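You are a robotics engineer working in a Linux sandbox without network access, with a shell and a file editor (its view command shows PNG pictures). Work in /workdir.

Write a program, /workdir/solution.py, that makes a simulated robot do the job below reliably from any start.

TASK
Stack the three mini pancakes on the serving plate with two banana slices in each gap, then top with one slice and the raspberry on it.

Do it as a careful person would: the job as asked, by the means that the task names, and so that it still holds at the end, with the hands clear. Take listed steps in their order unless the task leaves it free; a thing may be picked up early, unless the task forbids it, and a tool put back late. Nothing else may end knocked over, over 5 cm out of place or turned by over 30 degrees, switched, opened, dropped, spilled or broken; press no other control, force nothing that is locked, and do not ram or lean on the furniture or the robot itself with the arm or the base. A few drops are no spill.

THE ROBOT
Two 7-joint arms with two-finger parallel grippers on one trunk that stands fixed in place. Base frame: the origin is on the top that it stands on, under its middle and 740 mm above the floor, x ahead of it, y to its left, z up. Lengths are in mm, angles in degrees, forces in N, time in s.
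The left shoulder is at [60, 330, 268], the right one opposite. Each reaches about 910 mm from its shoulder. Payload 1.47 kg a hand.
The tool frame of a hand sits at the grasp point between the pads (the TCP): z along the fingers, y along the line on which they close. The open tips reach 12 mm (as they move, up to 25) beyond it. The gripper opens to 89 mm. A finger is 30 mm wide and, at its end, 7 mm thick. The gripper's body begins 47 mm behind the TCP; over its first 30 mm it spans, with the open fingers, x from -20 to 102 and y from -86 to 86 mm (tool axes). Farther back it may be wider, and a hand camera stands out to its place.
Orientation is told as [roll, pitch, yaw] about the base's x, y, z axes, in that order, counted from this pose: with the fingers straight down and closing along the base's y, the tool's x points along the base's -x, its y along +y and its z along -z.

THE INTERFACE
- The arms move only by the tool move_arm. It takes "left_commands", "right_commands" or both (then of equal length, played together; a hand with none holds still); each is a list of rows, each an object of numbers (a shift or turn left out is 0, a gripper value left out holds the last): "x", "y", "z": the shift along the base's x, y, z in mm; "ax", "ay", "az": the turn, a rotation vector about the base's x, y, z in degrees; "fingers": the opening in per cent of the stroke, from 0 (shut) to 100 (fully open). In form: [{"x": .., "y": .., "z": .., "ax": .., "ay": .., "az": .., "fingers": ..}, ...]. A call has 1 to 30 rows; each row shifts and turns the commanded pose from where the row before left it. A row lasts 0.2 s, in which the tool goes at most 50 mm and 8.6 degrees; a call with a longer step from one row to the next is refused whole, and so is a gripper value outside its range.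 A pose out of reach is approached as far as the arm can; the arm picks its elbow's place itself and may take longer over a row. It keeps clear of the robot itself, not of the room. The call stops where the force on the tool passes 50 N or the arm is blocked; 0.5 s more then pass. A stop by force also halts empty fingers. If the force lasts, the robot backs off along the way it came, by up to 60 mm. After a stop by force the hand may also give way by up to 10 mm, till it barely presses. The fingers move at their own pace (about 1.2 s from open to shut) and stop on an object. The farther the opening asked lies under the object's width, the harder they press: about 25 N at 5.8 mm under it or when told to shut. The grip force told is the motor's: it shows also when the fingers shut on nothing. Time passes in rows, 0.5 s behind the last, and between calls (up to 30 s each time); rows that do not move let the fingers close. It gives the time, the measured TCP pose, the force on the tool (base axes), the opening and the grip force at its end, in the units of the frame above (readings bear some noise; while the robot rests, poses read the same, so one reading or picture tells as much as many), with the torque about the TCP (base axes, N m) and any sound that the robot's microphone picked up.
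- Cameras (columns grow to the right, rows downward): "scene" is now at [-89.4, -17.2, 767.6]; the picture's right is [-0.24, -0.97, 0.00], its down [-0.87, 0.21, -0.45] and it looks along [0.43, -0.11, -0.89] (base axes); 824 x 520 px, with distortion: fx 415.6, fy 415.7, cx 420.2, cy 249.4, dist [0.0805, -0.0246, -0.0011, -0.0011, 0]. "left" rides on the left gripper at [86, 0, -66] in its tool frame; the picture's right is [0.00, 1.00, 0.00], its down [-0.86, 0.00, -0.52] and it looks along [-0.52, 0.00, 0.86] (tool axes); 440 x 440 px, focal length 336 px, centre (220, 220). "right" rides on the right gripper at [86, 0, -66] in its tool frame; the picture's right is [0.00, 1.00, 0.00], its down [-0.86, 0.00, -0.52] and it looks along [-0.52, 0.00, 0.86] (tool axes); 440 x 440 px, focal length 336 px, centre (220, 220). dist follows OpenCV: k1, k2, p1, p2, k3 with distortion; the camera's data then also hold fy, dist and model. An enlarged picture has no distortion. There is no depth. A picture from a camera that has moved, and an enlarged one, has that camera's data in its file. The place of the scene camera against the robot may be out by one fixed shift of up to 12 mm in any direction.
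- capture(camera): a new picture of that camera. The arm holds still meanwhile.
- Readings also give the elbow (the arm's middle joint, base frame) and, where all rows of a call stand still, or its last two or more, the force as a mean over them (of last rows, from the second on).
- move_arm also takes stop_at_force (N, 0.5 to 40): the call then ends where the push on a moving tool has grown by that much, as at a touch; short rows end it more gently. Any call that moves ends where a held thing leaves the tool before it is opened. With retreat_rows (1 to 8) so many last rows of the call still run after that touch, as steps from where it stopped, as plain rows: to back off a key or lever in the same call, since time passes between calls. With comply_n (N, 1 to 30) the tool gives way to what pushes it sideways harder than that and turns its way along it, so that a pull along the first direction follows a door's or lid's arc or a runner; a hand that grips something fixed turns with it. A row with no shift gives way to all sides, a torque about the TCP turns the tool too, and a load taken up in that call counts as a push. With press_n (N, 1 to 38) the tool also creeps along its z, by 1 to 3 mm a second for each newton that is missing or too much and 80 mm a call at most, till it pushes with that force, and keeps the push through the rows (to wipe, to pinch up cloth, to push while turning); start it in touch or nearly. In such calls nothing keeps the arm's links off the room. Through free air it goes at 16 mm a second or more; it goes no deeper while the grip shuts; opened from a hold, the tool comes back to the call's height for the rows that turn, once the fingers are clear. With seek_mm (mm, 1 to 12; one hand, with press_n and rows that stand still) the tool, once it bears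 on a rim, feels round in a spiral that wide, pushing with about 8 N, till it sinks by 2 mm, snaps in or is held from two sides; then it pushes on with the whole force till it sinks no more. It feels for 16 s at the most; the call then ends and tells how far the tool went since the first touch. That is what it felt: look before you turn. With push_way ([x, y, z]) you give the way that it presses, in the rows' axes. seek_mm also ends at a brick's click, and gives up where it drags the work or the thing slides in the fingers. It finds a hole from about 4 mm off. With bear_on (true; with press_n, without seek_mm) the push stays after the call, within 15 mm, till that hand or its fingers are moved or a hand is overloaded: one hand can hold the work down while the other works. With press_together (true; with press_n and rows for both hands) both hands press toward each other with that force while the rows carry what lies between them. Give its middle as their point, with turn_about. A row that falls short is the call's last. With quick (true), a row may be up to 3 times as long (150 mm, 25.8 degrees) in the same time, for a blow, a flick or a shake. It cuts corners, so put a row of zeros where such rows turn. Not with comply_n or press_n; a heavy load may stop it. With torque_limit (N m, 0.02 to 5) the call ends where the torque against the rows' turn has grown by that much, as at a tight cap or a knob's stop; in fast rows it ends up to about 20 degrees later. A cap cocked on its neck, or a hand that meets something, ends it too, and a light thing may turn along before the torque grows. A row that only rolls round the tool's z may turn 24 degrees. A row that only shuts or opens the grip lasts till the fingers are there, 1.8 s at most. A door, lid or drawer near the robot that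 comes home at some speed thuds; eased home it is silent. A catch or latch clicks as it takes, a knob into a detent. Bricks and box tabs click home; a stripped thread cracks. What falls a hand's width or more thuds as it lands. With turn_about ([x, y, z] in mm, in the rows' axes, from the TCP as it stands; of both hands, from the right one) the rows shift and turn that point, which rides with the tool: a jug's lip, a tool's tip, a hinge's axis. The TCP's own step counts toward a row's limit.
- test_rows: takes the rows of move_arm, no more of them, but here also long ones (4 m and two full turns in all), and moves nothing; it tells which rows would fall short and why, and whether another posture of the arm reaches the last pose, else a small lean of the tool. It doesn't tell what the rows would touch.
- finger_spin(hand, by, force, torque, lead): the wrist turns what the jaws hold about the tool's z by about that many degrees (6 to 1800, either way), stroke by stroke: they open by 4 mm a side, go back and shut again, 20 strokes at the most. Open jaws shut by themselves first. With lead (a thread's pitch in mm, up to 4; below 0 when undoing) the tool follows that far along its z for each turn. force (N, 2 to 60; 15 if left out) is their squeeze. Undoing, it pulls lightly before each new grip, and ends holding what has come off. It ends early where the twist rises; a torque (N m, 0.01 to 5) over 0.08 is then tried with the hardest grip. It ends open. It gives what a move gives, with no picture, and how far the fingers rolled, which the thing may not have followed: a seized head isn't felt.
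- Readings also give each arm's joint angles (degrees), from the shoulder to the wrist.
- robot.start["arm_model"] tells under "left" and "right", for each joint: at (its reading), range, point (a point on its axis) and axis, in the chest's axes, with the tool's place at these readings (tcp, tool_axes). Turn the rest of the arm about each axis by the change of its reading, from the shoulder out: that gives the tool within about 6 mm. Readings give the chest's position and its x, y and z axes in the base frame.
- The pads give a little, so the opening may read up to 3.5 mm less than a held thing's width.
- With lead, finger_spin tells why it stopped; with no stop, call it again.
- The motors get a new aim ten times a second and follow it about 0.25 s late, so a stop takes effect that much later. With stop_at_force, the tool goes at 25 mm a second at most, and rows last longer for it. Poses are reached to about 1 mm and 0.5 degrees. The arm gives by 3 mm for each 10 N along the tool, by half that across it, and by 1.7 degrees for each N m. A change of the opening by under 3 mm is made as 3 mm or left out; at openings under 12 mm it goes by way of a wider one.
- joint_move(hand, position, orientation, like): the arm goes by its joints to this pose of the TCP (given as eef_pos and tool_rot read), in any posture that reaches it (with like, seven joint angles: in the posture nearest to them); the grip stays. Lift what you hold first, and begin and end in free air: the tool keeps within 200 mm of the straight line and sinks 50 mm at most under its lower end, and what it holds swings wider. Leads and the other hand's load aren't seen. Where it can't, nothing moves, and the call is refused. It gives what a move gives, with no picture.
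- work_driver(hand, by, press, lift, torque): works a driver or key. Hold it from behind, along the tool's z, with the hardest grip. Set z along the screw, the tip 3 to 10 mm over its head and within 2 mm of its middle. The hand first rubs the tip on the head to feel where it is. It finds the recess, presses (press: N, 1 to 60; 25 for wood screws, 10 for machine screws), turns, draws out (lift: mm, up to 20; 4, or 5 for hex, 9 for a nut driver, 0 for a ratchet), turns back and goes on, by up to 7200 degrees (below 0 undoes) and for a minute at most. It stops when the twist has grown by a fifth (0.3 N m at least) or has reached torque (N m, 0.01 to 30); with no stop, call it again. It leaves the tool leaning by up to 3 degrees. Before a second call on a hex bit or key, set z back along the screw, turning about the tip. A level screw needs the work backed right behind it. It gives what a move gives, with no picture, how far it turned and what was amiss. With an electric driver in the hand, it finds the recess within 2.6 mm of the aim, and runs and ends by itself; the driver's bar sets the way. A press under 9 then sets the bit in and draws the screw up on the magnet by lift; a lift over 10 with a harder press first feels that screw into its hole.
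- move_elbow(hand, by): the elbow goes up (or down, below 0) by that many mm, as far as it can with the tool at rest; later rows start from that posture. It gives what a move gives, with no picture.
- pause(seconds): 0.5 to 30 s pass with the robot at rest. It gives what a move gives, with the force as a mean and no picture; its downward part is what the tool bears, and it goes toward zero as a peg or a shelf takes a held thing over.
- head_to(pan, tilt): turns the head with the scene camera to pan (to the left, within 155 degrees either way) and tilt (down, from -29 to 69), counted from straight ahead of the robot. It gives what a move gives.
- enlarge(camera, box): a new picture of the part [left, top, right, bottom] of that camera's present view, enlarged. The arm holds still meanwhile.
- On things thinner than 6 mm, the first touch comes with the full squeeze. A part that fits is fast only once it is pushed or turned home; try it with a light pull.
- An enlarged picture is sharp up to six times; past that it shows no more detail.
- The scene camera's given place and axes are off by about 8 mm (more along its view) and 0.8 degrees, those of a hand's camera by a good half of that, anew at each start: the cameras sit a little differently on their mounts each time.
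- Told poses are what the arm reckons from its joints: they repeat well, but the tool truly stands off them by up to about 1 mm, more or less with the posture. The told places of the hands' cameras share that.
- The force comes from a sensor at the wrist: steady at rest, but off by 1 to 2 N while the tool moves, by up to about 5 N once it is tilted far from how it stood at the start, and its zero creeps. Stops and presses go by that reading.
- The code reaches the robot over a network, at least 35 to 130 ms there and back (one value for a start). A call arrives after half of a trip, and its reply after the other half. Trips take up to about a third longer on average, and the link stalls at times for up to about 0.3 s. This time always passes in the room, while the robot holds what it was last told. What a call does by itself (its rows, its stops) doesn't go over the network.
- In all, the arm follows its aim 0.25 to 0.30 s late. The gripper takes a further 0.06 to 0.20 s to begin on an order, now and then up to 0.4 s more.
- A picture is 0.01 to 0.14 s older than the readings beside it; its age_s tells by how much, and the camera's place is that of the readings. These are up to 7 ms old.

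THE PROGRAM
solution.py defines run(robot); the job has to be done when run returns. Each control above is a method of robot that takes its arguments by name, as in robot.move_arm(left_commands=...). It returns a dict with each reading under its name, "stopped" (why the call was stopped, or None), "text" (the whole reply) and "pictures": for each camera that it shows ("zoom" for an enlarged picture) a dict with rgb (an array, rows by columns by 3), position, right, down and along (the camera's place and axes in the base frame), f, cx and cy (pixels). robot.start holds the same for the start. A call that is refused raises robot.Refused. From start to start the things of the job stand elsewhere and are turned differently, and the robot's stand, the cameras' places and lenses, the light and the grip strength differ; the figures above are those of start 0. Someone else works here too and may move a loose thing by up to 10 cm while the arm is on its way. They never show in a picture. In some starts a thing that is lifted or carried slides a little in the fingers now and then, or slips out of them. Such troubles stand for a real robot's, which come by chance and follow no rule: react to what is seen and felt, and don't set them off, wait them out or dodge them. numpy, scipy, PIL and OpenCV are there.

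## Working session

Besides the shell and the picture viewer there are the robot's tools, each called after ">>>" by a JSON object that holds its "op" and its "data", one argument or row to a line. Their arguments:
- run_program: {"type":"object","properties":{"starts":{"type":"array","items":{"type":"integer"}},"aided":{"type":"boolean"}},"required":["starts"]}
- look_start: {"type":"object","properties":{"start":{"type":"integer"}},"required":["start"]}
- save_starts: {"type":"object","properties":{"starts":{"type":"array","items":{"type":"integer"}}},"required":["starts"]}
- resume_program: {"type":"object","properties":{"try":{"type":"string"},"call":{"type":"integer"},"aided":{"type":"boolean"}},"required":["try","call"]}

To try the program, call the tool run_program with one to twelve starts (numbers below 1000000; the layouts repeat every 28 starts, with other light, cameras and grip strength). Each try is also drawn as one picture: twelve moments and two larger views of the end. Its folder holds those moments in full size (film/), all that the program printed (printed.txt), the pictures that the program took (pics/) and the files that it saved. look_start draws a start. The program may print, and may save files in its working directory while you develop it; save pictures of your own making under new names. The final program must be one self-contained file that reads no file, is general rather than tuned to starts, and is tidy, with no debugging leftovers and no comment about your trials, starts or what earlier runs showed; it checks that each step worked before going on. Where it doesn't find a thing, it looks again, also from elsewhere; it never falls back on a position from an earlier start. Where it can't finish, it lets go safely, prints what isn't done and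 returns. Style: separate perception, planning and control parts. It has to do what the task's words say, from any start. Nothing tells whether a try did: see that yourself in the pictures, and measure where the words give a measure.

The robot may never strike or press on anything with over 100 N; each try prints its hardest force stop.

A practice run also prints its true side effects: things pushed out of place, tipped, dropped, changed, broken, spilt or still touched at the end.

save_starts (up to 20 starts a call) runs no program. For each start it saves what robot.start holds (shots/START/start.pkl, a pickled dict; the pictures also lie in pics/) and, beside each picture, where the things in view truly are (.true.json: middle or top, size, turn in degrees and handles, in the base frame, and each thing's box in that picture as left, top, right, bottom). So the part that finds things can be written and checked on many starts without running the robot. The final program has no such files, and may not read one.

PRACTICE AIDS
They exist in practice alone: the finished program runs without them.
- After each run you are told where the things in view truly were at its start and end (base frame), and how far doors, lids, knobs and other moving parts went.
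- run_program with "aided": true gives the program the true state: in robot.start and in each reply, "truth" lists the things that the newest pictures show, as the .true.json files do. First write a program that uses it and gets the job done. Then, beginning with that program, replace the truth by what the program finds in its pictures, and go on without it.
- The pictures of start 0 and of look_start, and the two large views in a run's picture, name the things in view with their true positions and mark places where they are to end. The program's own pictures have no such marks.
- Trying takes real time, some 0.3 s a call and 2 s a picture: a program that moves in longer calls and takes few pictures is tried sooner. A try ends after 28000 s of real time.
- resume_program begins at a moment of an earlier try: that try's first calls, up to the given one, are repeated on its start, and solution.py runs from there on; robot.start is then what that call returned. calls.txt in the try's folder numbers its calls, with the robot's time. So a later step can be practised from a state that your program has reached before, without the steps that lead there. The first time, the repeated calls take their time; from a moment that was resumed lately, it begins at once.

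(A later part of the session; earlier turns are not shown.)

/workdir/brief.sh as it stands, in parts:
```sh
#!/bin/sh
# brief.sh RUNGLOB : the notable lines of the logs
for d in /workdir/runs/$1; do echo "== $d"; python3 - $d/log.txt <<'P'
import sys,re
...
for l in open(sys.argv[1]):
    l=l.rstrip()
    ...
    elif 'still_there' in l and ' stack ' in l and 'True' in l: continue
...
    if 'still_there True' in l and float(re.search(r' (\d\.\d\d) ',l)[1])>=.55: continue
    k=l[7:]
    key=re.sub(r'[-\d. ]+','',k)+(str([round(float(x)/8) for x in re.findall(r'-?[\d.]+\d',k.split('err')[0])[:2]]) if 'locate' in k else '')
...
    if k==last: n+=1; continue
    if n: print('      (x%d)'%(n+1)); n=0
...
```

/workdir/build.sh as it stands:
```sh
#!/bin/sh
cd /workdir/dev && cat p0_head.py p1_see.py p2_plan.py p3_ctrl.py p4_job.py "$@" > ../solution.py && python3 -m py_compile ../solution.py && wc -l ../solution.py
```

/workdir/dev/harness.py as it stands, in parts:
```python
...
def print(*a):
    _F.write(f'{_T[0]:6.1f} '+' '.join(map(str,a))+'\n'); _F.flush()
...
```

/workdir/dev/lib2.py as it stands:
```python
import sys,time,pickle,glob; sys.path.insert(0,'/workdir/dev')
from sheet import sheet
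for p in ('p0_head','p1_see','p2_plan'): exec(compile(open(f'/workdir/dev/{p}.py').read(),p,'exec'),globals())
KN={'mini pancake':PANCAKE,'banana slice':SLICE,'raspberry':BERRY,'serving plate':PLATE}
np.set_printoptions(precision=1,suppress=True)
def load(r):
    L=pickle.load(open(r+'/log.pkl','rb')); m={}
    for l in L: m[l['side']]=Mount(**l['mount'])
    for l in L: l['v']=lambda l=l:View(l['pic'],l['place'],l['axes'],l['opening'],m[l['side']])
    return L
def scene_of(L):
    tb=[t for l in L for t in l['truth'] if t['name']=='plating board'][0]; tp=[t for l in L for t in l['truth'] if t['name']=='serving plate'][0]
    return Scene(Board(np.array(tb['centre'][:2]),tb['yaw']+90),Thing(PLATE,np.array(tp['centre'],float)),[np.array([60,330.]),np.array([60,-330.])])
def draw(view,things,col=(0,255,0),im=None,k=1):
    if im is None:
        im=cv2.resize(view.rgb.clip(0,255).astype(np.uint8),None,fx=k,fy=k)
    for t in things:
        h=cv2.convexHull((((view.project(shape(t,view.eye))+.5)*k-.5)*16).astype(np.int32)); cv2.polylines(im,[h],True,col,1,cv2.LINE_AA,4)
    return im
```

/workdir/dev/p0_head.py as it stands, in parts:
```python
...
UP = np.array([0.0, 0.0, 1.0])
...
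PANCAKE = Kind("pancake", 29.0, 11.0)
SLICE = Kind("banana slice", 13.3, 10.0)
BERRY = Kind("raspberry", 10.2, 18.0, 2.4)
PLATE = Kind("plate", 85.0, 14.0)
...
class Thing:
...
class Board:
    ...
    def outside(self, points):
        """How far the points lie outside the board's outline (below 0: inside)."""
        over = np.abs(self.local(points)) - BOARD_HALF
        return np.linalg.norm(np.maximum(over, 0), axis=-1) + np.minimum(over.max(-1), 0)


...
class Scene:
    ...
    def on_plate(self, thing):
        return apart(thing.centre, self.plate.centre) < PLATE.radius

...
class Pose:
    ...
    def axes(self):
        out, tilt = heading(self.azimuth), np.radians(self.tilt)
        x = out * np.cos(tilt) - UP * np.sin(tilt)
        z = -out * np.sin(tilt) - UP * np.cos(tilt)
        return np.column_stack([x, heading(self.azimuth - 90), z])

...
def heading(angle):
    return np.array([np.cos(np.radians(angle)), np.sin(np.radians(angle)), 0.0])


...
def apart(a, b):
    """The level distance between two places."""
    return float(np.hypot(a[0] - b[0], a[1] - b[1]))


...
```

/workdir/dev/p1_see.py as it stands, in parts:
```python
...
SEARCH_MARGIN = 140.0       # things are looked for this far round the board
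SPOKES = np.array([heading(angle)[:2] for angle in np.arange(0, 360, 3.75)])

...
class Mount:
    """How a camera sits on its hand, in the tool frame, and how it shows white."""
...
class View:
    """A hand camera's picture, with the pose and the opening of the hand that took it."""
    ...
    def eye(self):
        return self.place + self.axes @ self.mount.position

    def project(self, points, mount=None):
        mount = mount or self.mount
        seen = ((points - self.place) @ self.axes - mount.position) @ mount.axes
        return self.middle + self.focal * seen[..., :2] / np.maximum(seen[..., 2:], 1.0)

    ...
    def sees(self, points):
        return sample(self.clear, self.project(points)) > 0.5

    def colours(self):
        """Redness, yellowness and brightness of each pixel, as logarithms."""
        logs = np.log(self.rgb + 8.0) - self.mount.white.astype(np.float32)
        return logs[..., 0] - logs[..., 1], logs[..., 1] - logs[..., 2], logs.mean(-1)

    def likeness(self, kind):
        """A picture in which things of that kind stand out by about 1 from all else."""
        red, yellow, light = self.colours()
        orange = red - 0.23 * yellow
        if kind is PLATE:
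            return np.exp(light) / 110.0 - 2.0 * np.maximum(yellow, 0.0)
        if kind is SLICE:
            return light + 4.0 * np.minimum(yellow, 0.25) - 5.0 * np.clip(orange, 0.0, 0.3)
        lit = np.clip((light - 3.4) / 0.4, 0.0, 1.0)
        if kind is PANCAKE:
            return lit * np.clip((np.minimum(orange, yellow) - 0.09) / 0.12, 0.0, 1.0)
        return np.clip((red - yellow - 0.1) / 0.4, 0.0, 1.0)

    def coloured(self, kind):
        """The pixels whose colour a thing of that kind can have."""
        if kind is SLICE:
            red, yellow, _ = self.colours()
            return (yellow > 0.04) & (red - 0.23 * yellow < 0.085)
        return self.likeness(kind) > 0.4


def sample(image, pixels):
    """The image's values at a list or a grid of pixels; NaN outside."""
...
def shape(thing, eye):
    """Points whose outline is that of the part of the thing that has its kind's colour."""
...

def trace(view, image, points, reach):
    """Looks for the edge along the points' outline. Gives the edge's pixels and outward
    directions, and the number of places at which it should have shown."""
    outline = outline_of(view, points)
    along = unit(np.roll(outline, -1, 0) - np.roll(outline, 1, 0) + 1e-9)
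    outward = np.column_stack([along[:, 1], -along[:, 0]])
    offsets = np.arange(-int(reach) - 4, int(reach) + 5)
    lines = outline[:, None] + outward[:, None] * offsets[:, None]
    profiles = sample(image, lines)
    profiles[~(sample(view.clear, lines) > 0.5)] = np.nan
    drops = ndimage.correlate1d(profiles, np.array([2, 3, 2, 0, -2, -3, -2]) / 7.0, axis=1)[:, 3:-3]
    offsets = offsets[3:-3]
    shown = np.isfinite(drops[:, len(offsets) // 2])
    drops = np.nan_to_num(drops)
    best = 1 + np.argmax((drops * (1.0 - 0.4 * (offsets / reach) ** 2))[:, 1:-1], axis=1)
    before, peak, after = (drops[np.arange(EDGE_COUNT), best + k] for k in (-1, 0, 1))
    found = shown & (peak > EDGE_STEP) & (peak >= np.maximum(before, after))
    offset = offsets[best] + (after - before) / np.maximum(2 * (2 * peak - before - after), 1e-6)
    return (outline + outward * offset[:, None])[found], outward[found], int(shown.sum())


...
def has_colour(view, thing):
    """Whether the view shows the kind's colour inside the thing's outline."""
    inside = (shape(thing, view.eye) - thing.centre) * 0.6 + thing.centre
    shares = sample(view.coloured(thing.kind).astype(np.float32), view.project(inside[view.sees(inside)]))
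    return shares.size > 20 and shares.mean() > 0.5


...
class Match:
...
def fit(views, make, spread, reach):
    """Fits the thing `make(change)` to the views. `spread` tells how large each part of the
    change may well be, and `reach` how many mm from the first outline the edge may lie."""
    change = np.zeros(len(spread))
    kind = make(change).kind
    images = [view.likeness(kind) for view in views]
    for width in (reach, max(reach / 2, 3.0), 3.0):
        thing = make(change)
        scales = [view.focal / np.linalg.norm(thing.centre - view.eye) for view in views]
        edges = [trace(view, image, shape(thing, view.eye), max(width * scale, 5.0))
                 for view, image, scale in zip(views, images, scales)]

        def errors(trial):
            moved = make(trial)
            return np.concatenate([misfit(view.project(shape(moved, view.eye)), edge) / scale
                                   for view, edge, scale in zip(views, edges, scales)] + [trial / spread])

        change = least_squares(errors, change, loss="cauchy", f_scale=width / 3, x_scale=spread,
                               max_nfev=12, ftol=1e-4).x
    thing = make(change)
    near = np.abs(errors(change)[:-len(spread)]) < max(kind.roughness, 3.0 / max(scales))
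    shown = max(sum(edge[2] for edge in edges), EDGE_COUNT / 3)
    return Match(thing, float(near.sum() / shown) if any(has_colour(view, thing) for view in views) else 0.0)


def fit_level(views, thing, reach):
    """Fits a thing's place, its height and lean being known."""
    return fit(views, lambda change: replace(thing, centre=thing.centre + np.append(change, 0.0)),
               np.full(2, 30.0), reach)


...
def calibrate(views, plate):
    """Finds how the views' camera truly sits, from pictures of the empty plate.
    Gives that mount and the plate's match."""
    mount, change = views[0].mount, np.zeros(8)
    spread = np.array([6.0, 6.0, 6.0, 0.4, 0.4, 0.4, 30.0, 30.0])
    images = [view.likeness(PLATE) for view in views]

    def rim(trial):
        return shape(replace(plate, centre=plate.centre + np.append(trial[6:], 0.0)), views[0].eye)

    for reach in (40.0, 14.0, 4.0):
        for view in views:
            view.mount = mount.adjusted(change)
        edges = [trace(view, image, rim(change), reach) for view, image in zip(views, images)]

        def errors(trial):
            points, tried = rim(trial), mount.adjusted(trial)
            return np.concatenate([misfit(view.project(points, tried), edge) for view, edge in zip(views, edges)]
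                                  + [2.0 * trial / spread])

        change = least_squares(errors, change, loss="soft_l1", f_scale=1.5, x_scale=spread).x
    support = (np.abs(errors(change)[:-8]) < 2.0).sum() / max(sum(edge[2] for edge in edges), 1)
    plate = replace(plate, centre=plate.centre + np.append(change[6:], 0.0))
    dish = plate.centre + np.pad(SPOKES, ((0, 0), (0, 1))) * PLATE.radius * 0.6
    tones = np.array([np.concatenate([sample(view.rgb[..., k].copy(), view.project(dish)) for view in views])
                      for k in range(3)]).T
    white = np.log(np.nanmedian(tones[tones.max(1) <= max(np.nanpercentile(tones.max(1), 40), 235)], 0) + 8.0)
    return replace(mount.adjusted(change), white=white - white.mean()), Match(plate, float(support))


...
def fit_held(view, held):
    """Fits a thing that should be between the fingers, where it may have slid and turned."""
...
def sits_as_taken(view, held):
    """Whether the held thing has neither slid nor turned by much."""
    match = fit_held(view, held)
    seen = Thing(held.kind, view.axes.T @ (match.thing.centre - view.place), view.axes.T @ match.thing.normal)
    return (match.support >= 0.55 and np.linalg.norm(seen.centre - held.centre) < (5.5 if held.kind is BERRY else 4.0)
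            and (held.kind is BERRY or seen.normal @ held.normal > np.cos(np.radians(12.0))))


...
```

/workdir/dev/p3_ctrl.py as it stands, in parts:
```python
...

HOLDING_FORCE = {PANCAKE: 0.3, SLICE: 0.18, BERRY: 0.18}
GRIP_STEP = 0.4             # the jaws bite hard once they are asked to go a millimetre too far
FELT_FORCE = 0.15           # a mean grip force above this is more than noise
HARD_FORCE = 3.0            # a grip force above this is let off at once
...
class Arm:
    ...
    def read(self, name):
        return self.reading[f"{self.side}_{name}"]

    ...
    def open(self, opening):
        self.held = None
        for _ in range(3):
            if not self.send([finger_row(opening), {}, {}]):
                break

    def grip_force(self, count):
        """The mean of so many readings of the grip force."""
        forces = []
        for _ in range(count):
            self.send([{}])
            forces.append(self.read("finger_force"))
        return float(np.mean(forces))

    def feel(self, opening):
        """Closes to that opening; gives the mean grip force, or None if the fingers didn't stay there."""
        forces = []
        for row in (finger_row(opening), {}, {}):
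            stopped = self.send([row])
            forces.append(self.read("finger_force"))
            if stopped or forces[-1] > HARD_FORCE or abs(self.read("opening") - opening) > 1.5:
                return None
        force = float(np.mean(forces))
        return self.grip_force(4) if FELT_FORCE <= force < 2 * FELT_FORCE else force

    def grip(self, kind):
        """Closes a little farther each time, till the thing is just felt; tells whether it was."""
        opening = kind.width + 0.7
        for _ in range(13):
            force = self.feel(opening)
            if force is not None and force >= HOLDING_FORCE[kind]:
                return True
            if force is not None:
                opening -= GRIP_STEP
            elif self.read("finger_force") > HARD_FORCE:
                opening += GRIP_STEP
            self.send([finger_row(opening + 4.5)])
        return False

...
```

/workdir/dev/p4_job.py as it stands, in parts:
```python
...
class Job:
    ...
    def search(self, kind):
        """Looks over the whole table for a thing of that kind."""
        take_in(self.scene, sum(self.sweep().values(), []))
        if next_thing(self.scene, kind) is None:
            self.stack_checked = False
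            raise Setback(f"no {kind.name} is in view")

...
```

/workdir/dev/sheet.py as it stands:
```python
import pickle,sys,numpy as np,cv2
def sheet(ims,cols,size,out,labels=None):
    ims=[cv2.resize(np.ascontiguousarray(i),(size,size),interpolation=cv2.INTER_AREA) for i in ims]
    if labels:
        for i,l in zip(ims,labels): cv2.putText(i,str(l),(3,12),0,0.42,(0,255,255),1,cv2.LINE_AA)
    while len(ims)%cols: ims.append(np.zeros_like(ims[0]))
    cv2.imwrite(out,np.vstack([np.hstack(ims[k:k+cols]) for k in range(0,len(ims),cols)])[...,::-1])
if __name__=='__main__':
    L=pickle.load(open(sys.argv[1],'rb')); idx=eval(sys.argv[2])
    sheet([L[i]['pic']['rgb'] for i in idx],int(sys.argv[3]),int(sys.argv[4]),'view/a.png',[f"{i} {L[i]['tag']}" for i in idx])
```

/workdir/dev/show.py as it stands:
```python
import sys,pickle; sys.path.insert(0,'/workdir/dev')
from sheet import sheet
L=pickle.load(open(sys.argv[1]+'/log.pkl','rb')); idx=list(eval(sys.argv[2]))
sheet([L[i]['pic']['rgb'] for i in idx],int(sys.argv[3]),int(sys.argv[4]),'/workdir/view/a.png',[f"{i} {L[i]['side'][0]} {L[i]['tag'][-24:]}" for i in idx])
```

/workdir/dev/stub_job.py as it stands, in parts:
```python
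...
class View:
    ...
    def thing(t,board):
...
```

```bash
cd /workdir && python3 - <<'E'
s=open('brief.sh').read()
s=s.replace("last=None; n=0\n","last=None; n=0; seen={}\n").replace("    k=l[7:]\n","    if any(k in l for k in ('calibrate','joint_move',' STOP stopped in row 3','plan None')): continue\n    if 'still_there True' in l and float(re.search(r' (\\d\\.\\d\\d) ',l)[1])>=.55: continue\n    k=l[7:]\n    key=re.sub(r'[-\\d. ]+','',k)+(str([round(float(x)/8) for x in re.findall(r'-?[\\d.]+\\d',k.split('err')[0])[:2]]) if 'locate' in k else '')\n    seen[key]=seen.get(key,0)+1\n    if seen[key]>3 and ('locate' in k or 'get at' in k): continue\n").replace("l[:190]","l[:150]")
open('brief.sh','w').write(s)
E
./brief.sh '025_start[46]' | head -110
```

```text
== /workdir/runs/025_start4
   0.0 faults [(2, ('off', 11, 245)), (4, ('top', 18, 344)), (8, ('top', 1, 286))]
  97.0    locate <pan [184.7  81.8  19.5] lean 0 err [ 0.7 -0.2 -0.5] tilt 0> sup 0.77
 134.9    fit_held img 23 sup 0.00 slide [-0.  0.  0.] pitch 0 believed err [-1.   0.9 40.2] tilt 0
 149.8 Looking again: the pancake isn't in the hand.
 175.2    locate <pan [330.6 186.9  19.5] lean 0 err [-0.4 -0.1 -0.5] tilt 0> sup 0.83
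 211.5    fit_held img 32 sup 0.94 slide [ 3.5 -0.2  0. ] pitch 4 believed err [-0.1  0.8  0.3] tilt 1
 255.4    FAULT ('off', 11, 245) banana slice
 256.6    fit_held img 43 sup 0.83 slide [-0.8 -0.   0. ] pitch 13 believed err [ 0.1  0.5 -0.3] tilt 0
 268.5    placed? banana slice 0.93 [ -4.3 -10.6   0. ]
 280.6    locate <ban [ 267.2 -149.1   35. ] lean 0 err [ 0.2 -0.1  0. ] tilt 0> sup 0.95
 296.1    fit_held img 51 sup 0.64 slide [-1.1 -0.1 -0. ] pitch 25 believed err [-0.   0.  -0.4] tilt 1
 340.8    fit_held img 61 sup 0.61 slide [-0.3 -0.2 -0. ] pitch 0 believed err [-0.6  0.3 -0. ] tilt 0
 384.8    FAULT drop banana slice ('top', 18, 344) [ 237.7 -171.2   98.8]
 388.8    fit_held img 70 sup 0.76 slide [0.5 0.  0. ] pitch 26 believed err [-22.5 -20.   42.8] tilt 0
 400.8    placed? banana slice 0.00 [2.5 5.7 0. ]
 412.1    locate <ban [ 224.8 -195.5   26.9] lean 14 err [-0.2 -0.5  0.9] tilt 169> sup 0.97
 412.1 Looking again: the hand can't get at the banana slice.
 423.8    locate <ban [ 224.8 -195.4   27. ] lean 17 err [-0.2 -0.4  1. ] tilt 169> sup 0.94
 448.8    fit_held img 82 sup 0.00 slide [0.6 0.5 0. ] pitch 0 believed err [ 0.4 -0.1  1.1] tilt 155
 485.4    still_there False img 88 take banana slice 0.00 [ 0.1 -0.2  0. ] err [-0.2  0.7  0. ] tilt 180
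 485.4 Looking again: the banana slice isn't between the fingers.
 494.1 Looking again: the banana slice is no longer there.
 509.7    locate <ban [ 218.4 -573.2   20. ] lean 39 err [ 0.4 -0.2  1. ] tilt 0> sup 0.92
 514.1    still_there True img 94 take banana slice 0.48 [-0.2  0.5  0. ] err [ 0.4 -0.2  1. ] tilt 0
 519.5    STOP stopped in row 15 (right hand): the force on the tool changed by as much as was asked; the advance/take/take/lower
 522.6    STOP stopped in row 2 (right hand): the force on the tool changed by as much as was asked; the  advance/take/take/lower
 522.6    lower 4.8 [0.2, 0.0, 1.3]
 522.6 Looking again: the fingers met something beside the banana slice.
 534.0    locate <ban [ 359.8 -588.7   19. ] lean 0 err [-0.2  0.3  0. ] tilt 0> sup 0.88
 585.8    locate <pan [220.4 241.7  19.5] lean 0 err [-0.6 -0.3 -0.5] tilt 0> sup 0.85
 638.8 Looking again: the banana slice is no longer there.
 683.3    fit_held img 120 sup 0.62 slide [-5.3  0.1 -0. ] pitch 24 believed err [-1.3 -0.   0.1] tilt 180
      (x2)
 683.3 Looking again: the banana slice has slid in the fingers.
 723.7    still_there False img 127 take banana slice 0.00 [-0.3 -0.1  0. ] err [0.2 0.7 0. ] tilt 180
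 723.7 Looking again: the banana slice isn't between the fingers.
 759.8    fit_held img 132 sup 0.48 slide [ 0.1 -0.1 -0. ] pitch 0 believed err [-0.6  0.  -0.3] tilt 179
      (x2)
 763.0 Looking again: the banana slice has slid in the fingers.
 827.0    fit_held img 141 sup 0.41 slide [-0.1  0.1  0. ] pitch 0 believed err [ 0.6  0.6 -0.4] tilt 180
      (x2)
 830.3 Looking again: the banana slice has slid in the fingers.
 900.5    fit_held img 150 sup 0.41 slide [0.3 0.1 0. ] pitch 0 believed err [ 0.5  0.3 -0.4] tilt 180
      (x2)
 903.8 Looking again: the banana slice has slid in the fingers.
 968.8    fit_held img 159 sup 0.41 slide [0.  0.1 0. ] pitch 0 believed err [-0.1 -0.3 -0.3] tilt 180
      (x2)
 972.0 Looking again: the banana slice has slid in the fingers.
1032.7    fit_held img 167 sup 0.27 slide [ 2.7 -0.   0. ] pitch 1 believed err [-3.1  2.2 40.9] tilt 180
1046.5 Looking again: the banana slice isn't in the hand.
1160.6    locate <pan [183.3  82.2  19.5] lean 0 err [-0.7  0.2 -0.5] tilt 0> sup 0.81
1239.3 Looking again: the banana slice is no longer there.
      (x4)
1349.2    still_there False img 226 take banana slice 0.00 [-0.  -0.7  0. ] err [0.  0.2 0. ] tilt 0
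1349.2 Looking again: the banana slice isn't where it was.
1353.1 Looking again: the banana slice is no longer there.
1389.3    still_there False img 235 take banana slice 0.00 [ 0.2 -0.3  0. ] err [-0.1  0.2  0. ] tilt 0
1389.3 Looking again: the banana slice isn't where it was.
1392.0 Looking again: the banana slice is no longer there.
      (x4)
1508.3    locate <ban [ 230.1 -447.1   21.7] lean 26 err [0.1 0.9 2.7] tilt 0> sup 0.91
1513.0    still_there False img 261 take banana slice 0.00 [0.2 0.  0. ] err [0.1 0.9 2.7] tilt 0
1513.0 Looking again: the banana slice isn't where it was.
1524.0    locate <ban [ 230.2 -447.4   21.2] lean 29 err [0.2 0.6 2.2] tilt 0> sup 0.91
1529.0    still_there False img 265 take banana slice 0.00 [-0.3  0.9  0. ] err [0.2 0.6 2.2] tilt 0
1529.0 Looking again: the banana slice isn't where it was.
1540.3    locate <ban [ 230.  -447.2   20.8] lean 26 err [-0.   0.8  1.8] tilt 0> sup 0.90
1545.4    still_there False img 269 take banana slice 0.00 [-0.1  0.9  0. ] err [-0.   0.8  1.8] tilt 0
1545.4 Looking again: the banana slice isn't where it was.
1547.8 Looking again: the banana slice is no longer there.
      (x6)
1748.0    fit_held img 311 sup 0.64 slide [-0.5 -0.1  0. ] pitch 4 believed err [-1.1  1.7  1.9] tilt 0
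1750.7    fit_held img 312 sup 0.94 slide [ 3.3 -0.7 -0. ] pitch 21 believed err [-1.1  0.7  2.3] tilt 12
1751.6    fit_held img 313 sup 1.00 slide [ 3.3 -0.8  0. ] pitch 22 believed err [-1.2  0.7  2. ] tilt 12
1860.0 Done: the stack is complete.
== /workdir/runs/025_start6
   0.0 faults [(4, ('plate', 25, 164)), (8, ('way', 48, 332)), (10, ('top', 18, 144))]
 147.7    fit_held img 30 sup 0.48 slide [ 0.5  0.1 -0. ] pitch 0 believed err [ 0.4 -0.2 -0. ] tilt 0
      (x2)
 150.9 Looking again: the banana slice has slid in the fingers.
 193.6    fit_held img 39 sup 0.48 slide [ 0.6  0.  -0. ] pitch 1 believed err [ 0.  -0.3  0.1] tilt 0
      (x2)
 196.8 Looking again: the banana slice has slid in the fingers.
 243.5    FAULT ('plate', 25, 164)
 245.4    fit_held img 48 sup 0.62 slide [ 0.   0.2 -0. ] pitch 2 believed err [-0.5 -0.6 -0.1] tilt 0
      (x2)
 245.4    still_there False img 48 stack pancake 0.00 [ 0. -0.  0.] err [-24.7   6.5  -0.5] tilt 0
 248.3    follow_plate 25.33
 416.3    locate <ban [ 377.5 -335.7   19. ] lean 0 err [0.5 0.3 0. ] tilt 0> sup 0.85
 436.9    FAULT drop banana slice ('way', 48, 332) [ 248.3 -178.3   98.2]
 441.2    fit_held img 84 sup 0.00 slide [ 0.  0. -0.] pitch 0 believed err [-22.1 -25.   64.4] tilt 0
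 447.2 Looking again: the banana slice isn't in the hand.
 452.0    placed? banana slice 0.00 [-26.   13.6   0. ]
 462.9    locate <ban [ 279.3 -139.8   24. ] lean 0 err [0.3 1.2 0. ] tilt 0> sup 0.85
 466.2    still_there False img 91 take banana slice 0.31 [-1.4  0.6  0. ] err [0.3 1.2 0. ] tilt 0
 466.2 Looking again: the banana slice isn't where it was.
 478.0    locate <ban [ 279.8 -139.8   25.3] lean 29 err [0.8 1.2 1.3] tilt 0> sup 0.94
 613.9    FAULT drop pancake ('top', 18, 144) [239.1 -92.8 126.4]
 618.0    fit_held img 115 sup 0.00 slide [-4.4  0.   0. ] pitch 0 believed err [-15.6  -2.1  63.7] tilt 0
 624.2 Looking again: the pancake isn't in the hand.
 629.7    placed? pancake 0.00 [ 6.  -1.2  0. ]
 650.1    locate <ban [ 244.6 -116.8   56. ] lean 0 err [-0.4  1.2  0. ] tilt 0> sup 0.83
 703.0    locate <pan [ 243.  -108.2   17.7] lean 11 err [-2.   0.8 -7.3] tilt 0> sup 0.36
 703.0    locate <ban [272.1 -96.9  55.2] lean 25 err [ 0.1  1.1 -0.8] tilt 0> sup 0.95
 713.4    still_there False img 133 take banana slice 0.48 [-4.3 -5.7  0. ] err [-0.2  0.8 -0.8] tilt 0
 713.4 Looking again: the banana slice isn't between the fingers.
 730.4    locate <pan [223.  -49.   28.5] lean 13 err [ 0.   1.  -1.5] tilt 168> sup 0.91
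 730.4 Looking again: the hand can't get at the pancake.
 742.8    locate <ban [272.2 -97.4  54.5] lean 30 err [-0.8  0.6 -1.5] tilt 1> sup 0.92
```

```bash
cd /workdir && python3 dev/show.py runs/025_start4 "[70,82,88,91,92,93,94,120,127,132,141,167,226,235,261]" 5 330
```

```text
(no output)
```

View /workdir/view/a.png

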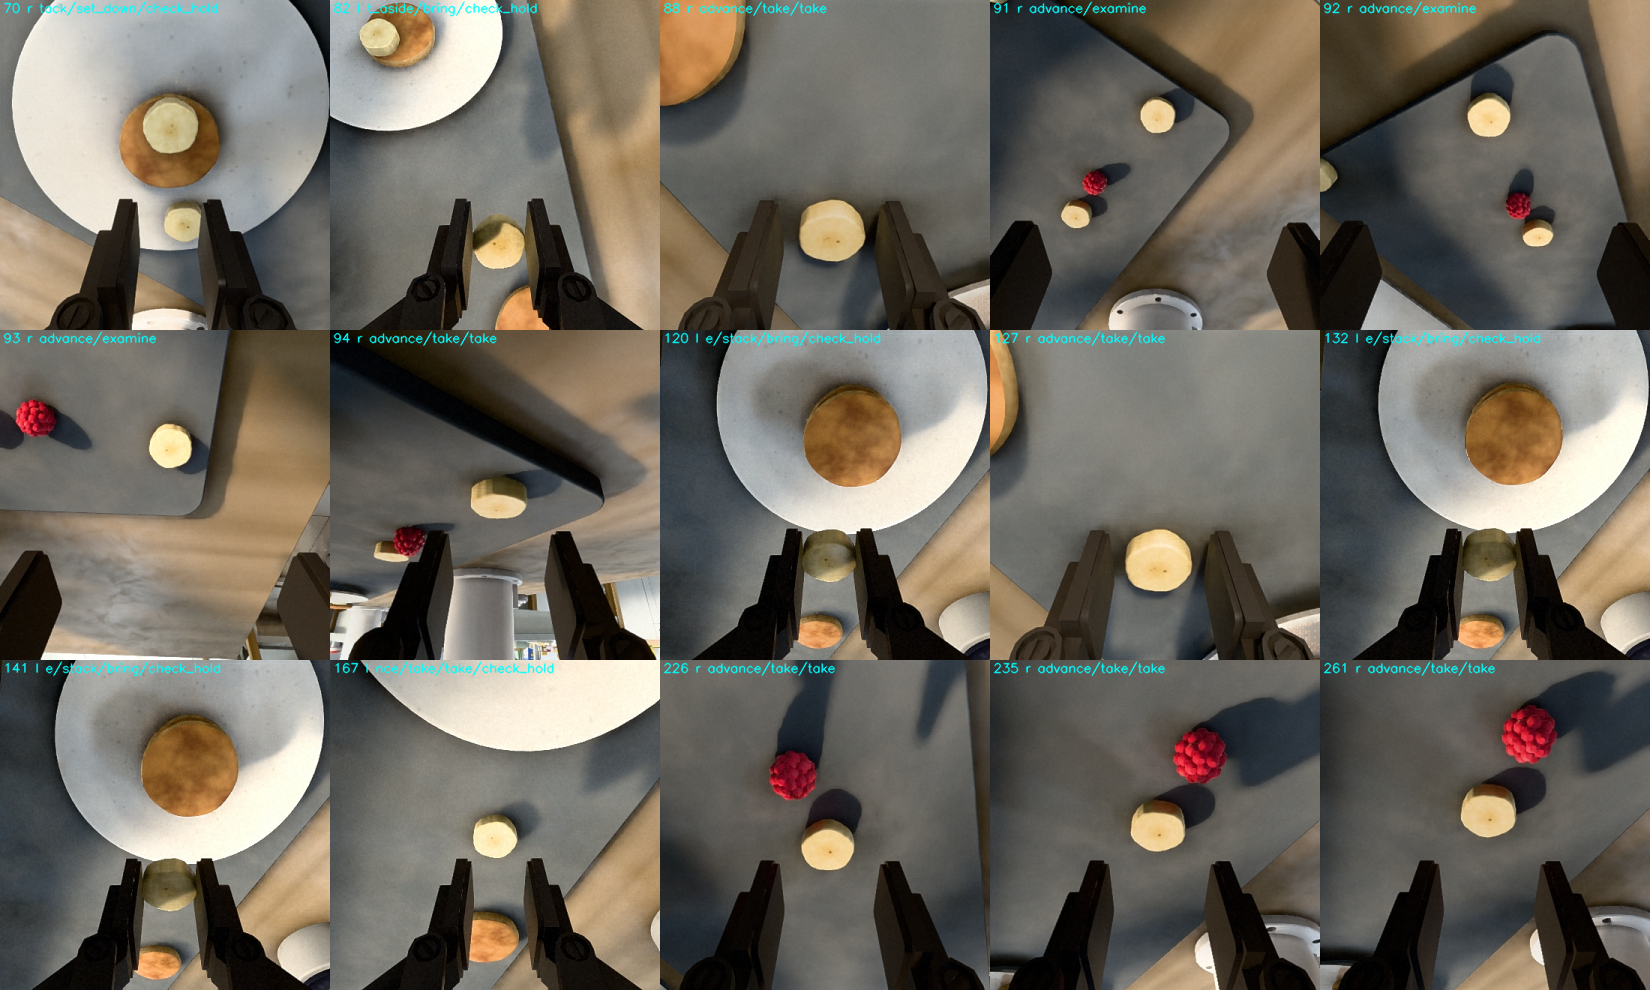

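```bash
cd /workdir/dev && cat > mkset.py <<'E'
from lib2 import *
import random
random.seed(1); C=[]
def occluded(v,c,kind,truth):
    for u in truth:
        k=KN.get(u['name'])
        if k in(None,PLATE) or np.allclose(u['centre'],c): continue
        uc=np.array(u['centre'],float)
        if uc[2]<c[2]+4: continue
        p=c+(v.eye-c)*(uc[2]-c[2])/(v.eye[2]-c[2])
        if apart(p,uc)<k.radius+kind.radius*.8: return True
    return False
for r in sorted(sum((glob.glob(f'/workdir/runs/{p}_*') for p in sys.argv[1:]),[])):
    L=load(r)
    if len(L)<30: continue
    s=scene_of(L); G={}
    for i,l in enumerate(L):
        if 'prepare' in l['tag']: continue
        v=l['v'](); pl=[t for t in l['truth'] if t['name']=='serving plate']
        if pl: s.plate.centre=np.array(pl[0]['centre'],float)
        for t in l['truth']:
            k=KN.get(t['name']); c=np.array(t['centre'],float)
            if k in(None,PLATE) or (5<t['tilt']<175 and k is not BERRY): continue
            th=Thing(k,c); held='check_hold' in l['tag'] and np.linalg.norm(c-v.place)<30
            if np.linalg.norm(c-v.eye)>260 or v.sees(shape(th,v.eye)).mean()<(.3 if held or np.linalg.norm(c-v.place)<30 else .98) or occluded(v,c,k,l['truth']): continue
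            cat='held' if held else 'stack' if s.on_plate(th) and th.bottom>24 else 'plate' if s.on_plate(th) else 'wood' if s.board.outside(c)>-k.radius else 'board'
            G.setdefault((k.name,cat),[]).append((r[-12:],i,k.name,cat,l['pic'],l['place'],l['axes'],l['opening'],vars(v.mount),c))
    for g in G.values(): C+=random.sample(g,min(len(g),9))
pickle.dump(C,open('set.pkl','wb')); print(len(C))
E
python3 mkset.py 021 023 024 025
cat > ev.py <<'E'
from lib2 import *
import multiprocessing as mp
K={k.name:k for k in KN.values()}
C=pickle.load(open('/workdir/dev/set.pkl','rb'))
def view(c): return View(*c[4:8],Mount(**c[8]))
def one(j):
    c=C[j]; v=view(c); k=K[c[2]]; th=Thing(k,c[9]+heading(j*77)*2)
    m=fit_level([v],th,8.); out=[m.support,apart(m.thing.centre,c[9]),has_colour(v,m.thing),0,0]
    if c[3]=='held':
        h=Thing(k,v.axes.T@(c[9]-v.place),v.axes.T@UP); m=fit_held(v,h)
        out=[m.support,np.linalg.norm(m.thing.centre-c[9]),has_colour(v,m.thing),m.thing.lean,not sits_as_taken(v,h)]
    return out
def evaluate(kinds,show=True):
    J=[j for j,c in enumerate(C) if c[2][:3] in kinds]
    with mp.Pool(2) as p: R=np.array(p.map(one,J),float)
    for key in sorted({C[j][2:4] for j in J}):
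        A=R[[C[j][2:4]==key for j in J]]
        print(key[0][:3],f'{key[1]:5}',f'{len(A):3}','sup',np.round(np.percentile(A[:,0]*100,[0,2,10,50])),'err',np.percentile(A[:,1],[50,90,98,100]),'nocol',int((A[:,2]==0).sum()),*(['lean',np.round(np.percentile(A[:,3],[50,90,100])),'slid',int(A[:,4].sum())] if key[1]=='held' else []))
    return J,R
def worst(J,R,n=24,key=lambda r:r[0]):
    ims=[];lab=[]
    for a in sorted(range(len(J)),key=lambda a:key(R[a]))[:n]:
        c=C[J[a]]; v=view(c); k=K[c[2]]; th=Thing(k,c[9]); sc=v.focal/np.linalg.norm(c[9]-v.eye); z=90/(k.radius*sc)/1.3
        im=draw(v,[th],k=z); pts,_,_=trace(v,v.cues(k) if hasattr(v,'cues') else v.likeness(k),shape(th,v.eye),max(3*sc,5))
        for p in pts: cv2.circle(im,tuple(((p+.5)*z-.5).round().astype(int).tolist()),2,(255,0,255),-1)
        p=(v.project(th.centre)*z).astype(int); im=np.pad(im,((110,110),(110,110),(0,0))); ims.append(np.ascontiguousarray(im[max(p[1],0):max(p[1],0)+220,max(p[0],0):max(p[0],0)+220])); lab.append(f'{c[0][-7:]} {c[1]} {R[a][0]:.2f} {R[a][1]:.1f}')
    sheet(ims,8,200,'/workdir/view/a.png',lab)
if __name__=='__main__':
    J,R=evaluate(sys.argv[1].split(',')); worst(J,R,key=eval('lambda r:'+(sys.argv[2] if len(sys.argv)>2 else 'r[0]')))
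E
time python3 ev.py ban,pan,ras
```

```text
1572
ban board 189 sup [ 0. 77. 85. 96.] err [0.5 1.1 1.4 2. ] nocol 1
ban held  189 sup [57. 61. 82. 96.] err [0.5 1.2 1.6 4.6] nocol 0 lean [ 2.  3. 27.] slid 4
ban plate  27 sup [56. 56. 59. 88.] err [0.8 1.3 1.5 1.6] nocol 0
ban stack 189 sup [56. 73. 85. 94.] err [0.6 1.1 1.6 3. ] nocol 0
ban wood   61 sup [81. 82. 85. 94.] err [0.7 1.3 1.5 1.8] nocol 0
pan board 174 sup [71. 78. 83. 92.] err [0.8 1.6 2.1 5. ] nocol 0
pan held  188 sup [47. 81. 90. 97.] err [0.9 1.8 2.2 3.9] nocol 0 lean [2. 3. 5.] slid 1
pan plate 105 sup [79. 81. 88. 94.] err [0.8 1.3 1.7 2.1] nocol 0
pan stack 150 sup [71. 79. 88. 94.] err [0.7 1.2 1.5 1.9] nocol 0
pan wood   57 sup [79. 81. 85. 92.] err [0.8 1.5 1.7 1.8] nocol 0
ras board 127 sup [60. 78. 84. 92.] err [1.1 1.9 2.5 3.2] nocol 0
ras held   51 sup [84. 85. 89. 95.] err [1.4 3.  3.7 4.1] nocol 0 lean [0. 0. 0.] slid 0
ras stack  34 sup [79. 79. 84. 90.] err [0.8 2.6 3.  3.1] nocol 0
ras wood   31 sup [73. 79. 85. 92.] err [2.3 3.4 4.  4.1] nocol 0
real	0m27.597s
user	0m46.757s
sys	0m6.782s
```

View /workdir/view/a.png

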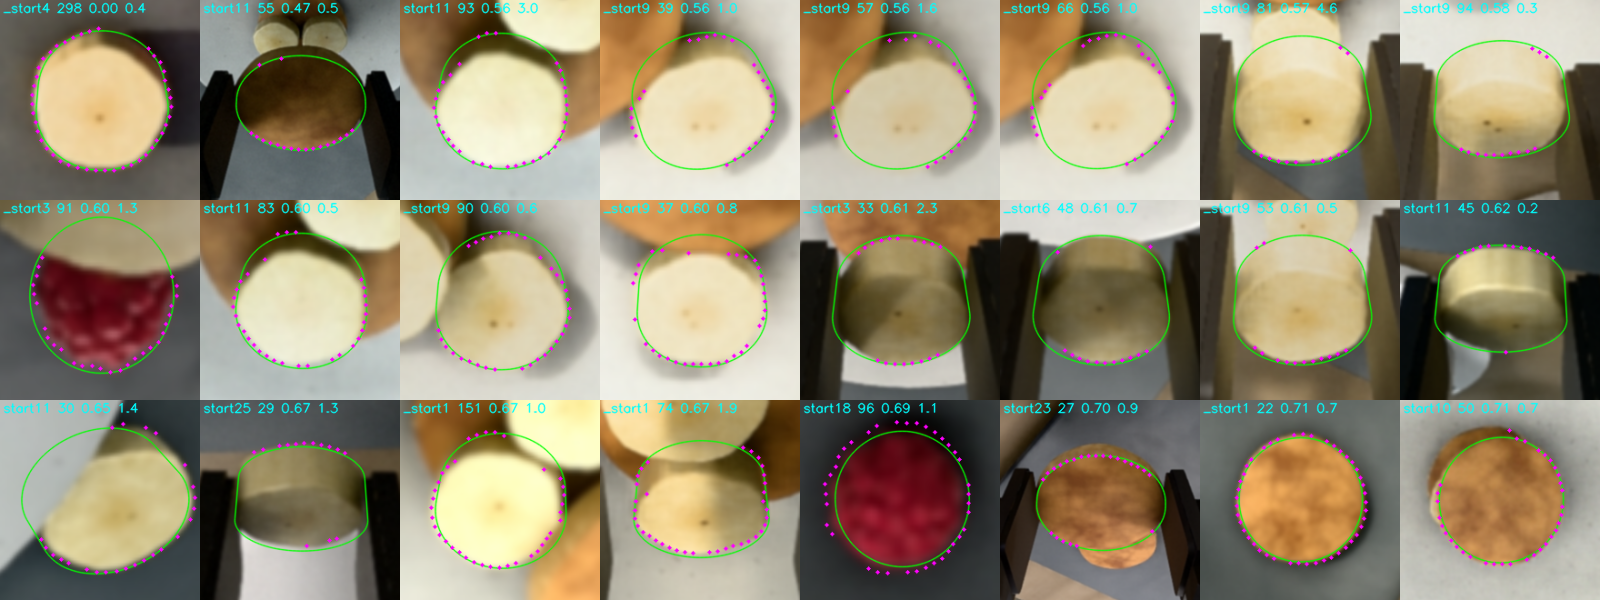

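```bash
cd /workdir && cat > dev/grips.py <<'E'
import re,glob,sys
R=[]
for f in sorted(sum((glob.glob(f'/workdir/runs/{p}_*/log.txt') for p in sys.argv[2:]),[])):
    cur=None
    for l in open(f):
        m=re.search(r'grip (pancake|banana slice|raspberry) True (\[.*\]) ([\d.]+)',l)
        if m:
            cur=dict(run=f.split('/')[-2],t=l.split()[0],k=m[1],f=eval(m[2])[-2:],o=m[3],z=[],fault=False); R.append(cur)
        elif cur and 'FAULT drop' in l: cur['fault']=True
        elif cur and 'fit_held' in l and not cur['fault']:
            e=re.search(r'err \[(.*?)\]',l)
            if e: cur['z'].append(round(float(e[1].split()[2]),1))
for k in sys.argv[1].split(','):
    A=[r for r in R if r['k'][:3]==k]; print(k,len(A))
    print(' ok forces',sorted(r['f'][-1] for r in A if max(r['z']+[0])<2))
    for r in A:
        if max(r['z']+[0])>=2: print('  ',r['run'],r['t'],r['f'],r['o'],r['z'])
E
python3 dev/grips.py pan,ban,ras 021 023 024 025
```

```text
pan 87
 ok forces [0.3, 0.3, 0.33, 0.33, 0.37, 0.4, 0.4, 0.4, 0.4, 0.43, 0.43, 0.43, 0.43, 0.43, 0.43, 0.47, 0.47, 0.47, 0.5, 0.5, 0.5, 0.5, 0.5, 0.53, 0.53, 0.53, 0.53, 0.57, 0.57, 0.57, 0.57, 0.6, 0.6, 0.6, 0.6, 0.6, 0.6, 0.63, 0.63, 0.63, 0.63, 0.63, 0.63, 0.67, 0.67, 0.67, 0.67, 0.67, 0.67, 0.7, 0.7, 0.7, 0.7, 0.7, 0.73, 0.73, 0.73, 0.73, 0.73, 0.77, 0.8, 0.8, 0.8, 0.83, 0.83, 0.83, 0.83, 0.83, 0.83, 0.87, 0.9, 0.97, 0.97, 0.97, 0.97, 0.97, 0.97, 1.1, 1.1, 1.13]
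   023_start0 427.4 [0.03, 0.3] 57.2 [0.5, 48.4]
   023_start7 482.1 [0.03, 0.53] 57.0 [40.3]
   024_start15 395.3 [0.07, 0.5] 56.8 [-0.3, 63.9]
   025_start1 337.9 [0.03, 0.3] 57.0 [-0.6, 61.9]
   025_start10 739.2 [0.07, 1.03] 56.0 [0.9, 2.1, 2.1, 1.7]
   025_start4 133.8 [0.07, 0.3] 56.8 [40.2]
   025_start8 141.9 [0.03, 0.9] 56.4 [0.9, 2.3, 2.3, 3.9, 4.3, 4.3, 5.3, 4.7]
ban 144
 ok forces [0.2, 0.25, 0.3, 0.3, 0.3, 0.3, 0.3, 0.3, 0.33, 0.33, 0.33, 0.33, 0.33, 0.33, 0.33, 0.33, 0.33, 0.33, 0.33, 0.33, 0.37, 0.37, 0.37, 0.37, 0.37, 0.37, 0.38, 0.4, 0.4, 0.4, 0.4, 0.4, 0.4, 0.4, 0.4, 0.42, 0.43, 0.43, 0.43, 0.43, 0.43, 0.43, 0.43, 0.43, 0.43, 0.43, 0.47, 0.47, 0.47, 0.47, 0.47, 0.47, 0.47, 0.47, 0.47, 0.47, 0.5, 0.5, 0.5, 0.5, 0.5, 0.5, 0.5, 0.53, 0.53, 0.53, 0.53, 0.53, 0.53, 0.53, 0.53, 0.53, 0.53, 0.53, 0.53, 0.55, 0.57, 0.57, 0.57, 0.57, 0.57, 0.57, 0.57, 0.57, 0.57, 0.57, 0.57, 0.6, 0.6, 0.6, 0.6, 0.6, 0.6, 0.6, 0.6, 0.6, 0.62, 0.63, 0.63, 0.63, 0.63, 0.63, 0.63, 0.65, 0.67, 0.67, 0.67, 0.67, 0.67, 0.67, 0.67, 0.7, 0.7, 0.7, 0.73, 0.73, 0.73, 0.73, 0.73, 0.77, 0.77, 0.8, 0.8, 0.83, 0.83, 0.87, 0.87, 0.87, 0.9, 0.9, 0.9, 0.9, 0.93, 0.93, 0.93, 0.97, 0.97, 1.0, 1.03, 1.07, 1.17, 1.17]
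   025_start4 1031.5 [0.07, 0.5] 26.0 [40.9]
   025_start4 1746.9 [0.0, 0.8] 26.0 [1.9, 2.3, 2.0]
ras 17
 ok forces [0.33, 0.4, 0.42, 0.47, 0.47, 0.47, 0.53, 0.57, 0.57, 0.67, 0.7, 0.7, 0.73, 0.77, 0.87, 0.87, 1.07]
```

```bash
cd /workdir/dev && cat > sub.py <<'E'
def sub(f,a,b):
    s=open(f).read(); assert s.count(a)==1,(f,a,s.count(a)); open(f,'w').write(s.replace(a,b))
E
python3 - <<'E'
from sub import sub
sub('p3_ctrl.py','''HOLDING_FORCE = {PANCAKE: 0.3, SLICE: 0.18, BERRY: 0.18}
GRIP_STEP = 0.4             # the jaws bite hard once they are asked to go a millimetre too far
''','''HOLDING_FORCE = {PANCAKE: 0.65, SLICE: 0.35, BERRY: 0.35}
AIMED_FORCE = 1.0           # no more, as the jaws bite hard once they are asked to go a millimetre too far
PAD_STIFFNESS = 2.4         # in N for each mm
''')
sub('p3_ctrl.py','''        force = float(np.mean(forces))
        return self.grip_force(4) if FELT_FORCE <= force < 2 * FELT_FORCE else force
''','''        return float(np.mean(forces))
''')
sub('p3_ctrl.py','''                opening -= GRIP_STEP
            elif self.read("finger_force") > HARD_FORCE:
                opening += GRIP_STEP
''','''                opening -= (AIMED_FORCE - force) / PAD_STIFFNESS
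            elif self.read("finger_force") > HARD_FORCE:
                opening += AIMED_FORCE / PAD_STIFFNESS
''')
sub('p3_ctrl.py','range(13)','range(14)')
sub('p1_see.py','''    def likeness(self, kind):
        """A picture in which things of that kind stand out by about 1 from all else."""
        red, yellow, light = self.colours()
        orange = red - 0.23 * yellow
        if kind is PLATE:
            return np.exp(light) / 110.0 - 2.0 * np.maximum(yellow, 0.0)
        if kind is SLICE:
            return light + 4.0 * np.minimum(yellow, 0.25) - 5.0 * np.clip(orange, 0.0, 0.3)
        lit = np.clip((light - 3.4) / 0.4, 0.0, 1.0)
        if kind is PANCAKE:
            return lit * np.clip((np.minimum(orange, yellow) - 0.09) / 0.12, 0.0, 1.0)
        return np.clip((red - yellow - 0.1) / 0.4, 0.0, 1.0)
''','''    def cues(self, kind):
        """Pictures of which at least one falls by about 1 at the edge of a thing of that kind."""
        red, yellow, light = self.colours()
        orange = red - 0.23 * yellow
        if kind is PLATE:
            return [np.exp(light) / 110.0 - 2.0 * np.maximum(yellow, 0.0)]
        if kind is SLICE:
            return [PA[0] * light, PA[1] * np.clip(yellow, PA[4], PA[2]), -PA[3] * np.clip(orange, 0.0, 0.3)]
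        lit = np.clip((light - 3.4) / 0.4, 0.0, 1.0)
        if kind is PANCAKE:
            return [lit * np.clip((np.minimum(orange, yellow) - 0.09) / 0.12, 0.0, 1.0)]
        return [np.clip((red - yellow - 0.1) / 0.4, 0.0, 1.0)]

    def likeness(self, kind):
        return sum(self.cues(kind))
''')
sub('p1_see.py','def trace(view, image, points, reach):','def trace(view, cues, points, reach):')
sub('p1_see.py','''    profiles = sample(image, lines)
    profiles[~(sample(view.clear, lines) > 0.5)] = np.nan
    drops = ndimage.correlate1d(profiles, np.array([2, 3, 2, 0, -2, -3, -2]) / 7.0, axis=1)[:, 3:-3]
''','''    profiles = np.where(sample(view.clear, lines) > 0.5, [sample(cue, lines) for cue in cues], np.nan)
    drops = ndimage.correlate1d(profiles, np.array([2, 3, 2, 0, -2, -3, -2]) / 7.0, axis=2)
    drops = np.maximum(drops, 0.0).sum(0)[:, 3:-3]
''')
sub('p1_see.py','''    images = [view.likeness(kind) for view in views]
    for width''','''    cues = [view.cues(kind) for view in views]
    for width''')
sub('p1_see.py','''        edges = [trace(view, image, shape(thing, view.eye), max(width * scale, 5.0))
                 for view, image, scale in zip(views, images, scales)]
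''','''        edges = [trace(view, cue, shape(thing, view.eye), max(width * scale, 5.0))
                 for view, cue, scale in zip(views, cues, scales)]
''')
sub('p1_see.py','''    images = [view.likeness(PLATE) for view in views]
''','''    cues = [view.cues(PLATE) for view in views]
''')
sub('p1_see.py','[trace(view, image, rim(change), reach) for view, image in zip(views, images)]','[trace(view, cue, rim(change), reach) for view, cue in zip(views, cues)]')
sub('p1_see.py','(red - 0.23 * yellow < 0.085)','(red - 0.23 * yellow < 0.13)')
sub('p1_see.py','SPOKES = ','PA = [1.0, 4.0, 0.25, 5.0, -1.0]\nSPOKES = ')
E
cat > t13.py <<'E'
import ev; from ev import *
for pa in eval(sys.argv[1]):
    PA[:]=pa; print(pa); J,R=evaluate(['ban'])
worst(J,R)
E
python3 t13.py "[(1,4,.25,5,-1),(.6,4,.25,5,-1),(.6,4,.4,5,-1),(.6,6,.25,5,0),(.4,5,.3,6,0),(.6,5,.3,5,0)]"
```

```text
(1, 4, 0.25, 5, -1)
ban board 189 sup [62. 79. 85. 94.] err [0.5 1.1 1.4 2. ] nocol 0
ban held  189 sup [32. 69. 86. 96.] err [0.6 1.4 2.6 5. ] nocol 0 lean [ 2.  4. 43.] slid 11
ban plate  27 sup [54. 55. 62. 90.] err [0.8 1.3 1.4 1.5] nocol 0
ban stack 189 sup [58. 72. 83. 94.] err [0.6 1.1 1.6 2.1] nocol 0
ban wood   61 sup [75. 82. 85. 94.] err [0.7 1.3 1.5 1.8] nocol 0
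(0.6, 4, 0.25, 5, -1)
ban board 189 sup [65. 75. 81. 94.] err [0.6 1.1 1.5 2.1] nocol 0
ban held  189 sup [46. 63. 83. 96.] err [0.6 1.5 2.4 5.1] nocol 0 lean [ 2.  4. 37.] slid 12
ban plate  27 sup [52. 54. 62. 90.] err [0.8 1.3 1.4 1.5] nocol 0
ban stack 189 sup [65. 72. 83. 94.] err [0.6 1.1 1.5 2.1] nocol 0
ban wood   61 sup [71. 74. 85. 92.] err [0.6 1.2 1.5 1.8] nocol 0
(0.6, 4, 0.4, 5, -1)
ban board 189 sup [54. 67. 79. 92.] err [0.6 1.2 1.5 2.3] nocol 0
ban held  189 sup [48. 62. 83. 96.] err [0.6 1.6 2.5 5.2] nocol 0 lean [ 3. 10. 33.] slid 18
ban plate  27 sup [52. 54. 62. 90.] err [0.9 1.3 1.4 1.4] nocol 0
ban stack 189 sup [67. 71. 81. 90.] err [0.6 1.1 1.6 2.1] nocol 0
ban wood   61 sup [65. 65. 75. 90.] err [0.7 1.4 1.6 1.7] nocol 0
(0.6, 6, 0.25, 5, 0)
ban board 189 sup [52. 60. 75. 90.] err [0.6 1.3 1.7 2.2] nocol 0
ban held  189 sup [48. 57. 83. 96.] err [0.6 1.5 2.4 5.2] nocol 0 lean [ 2.  7. 33.] slid 15
ban plate  27 sup [69. 70. 72. 88.] err [0.8 1.3 1.4 1.4] nocol 0
ban stack 189 sup [52. 70. 79. 90.] err [0.6 1.1 1.9 2. ] nocol 0
ban wood   61 sup [60. 65. 77. 88.] err [0.7 1.3 1.6 1.8] nocol 0
(0.4, 5, 0.3, 6, 0)
ban board 189 sup [44. 50. 66. 88.] err [0.8 1.6 2.3 3.8] nocol 0
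ban held  189 sup [45. 55. 86. 96.] err [0.6 1.5 2.5 5.2] nocol 0 lean [ 3. 11. 33.] slid 18
ban plate  27 sup [60. 60. 69. 88.] err [0.8 1.3 1.5 1.5] nocol 0
ban stack 189 sup [62. 73. 79. 90.] err [0.6 1.1 1.6 2.1] nocol 0
ban wood   61 sup [56. 59. 65. 88.] err [0.8 1.5 1.7 2.1] nocol 0
(0.6, 5, 0.3, 5, 0)
ban board 189 sup [54. 64. 75. 90.] err [0.6 1.3 1.7 2.2] nocol 0
ban held  189 sup [45. 57. 85. 96.] err [0.6 1.5 2.5 5.2] nocol 0 lean [ 3.  9. 32.] slid 16
ban plate  27 sup [58. 59. 70. 88.] err [0.8 1.3 1.4 1.4] nocol 0
ban stack 189 sup [65. 72. 79. 90.] err [0.6 1.1 1.6 2. ] nocol 0
ban wood   61 sup [60. 69. 75. 90.] err [0.8 1.3 1.6 1.7] nocol 0
```

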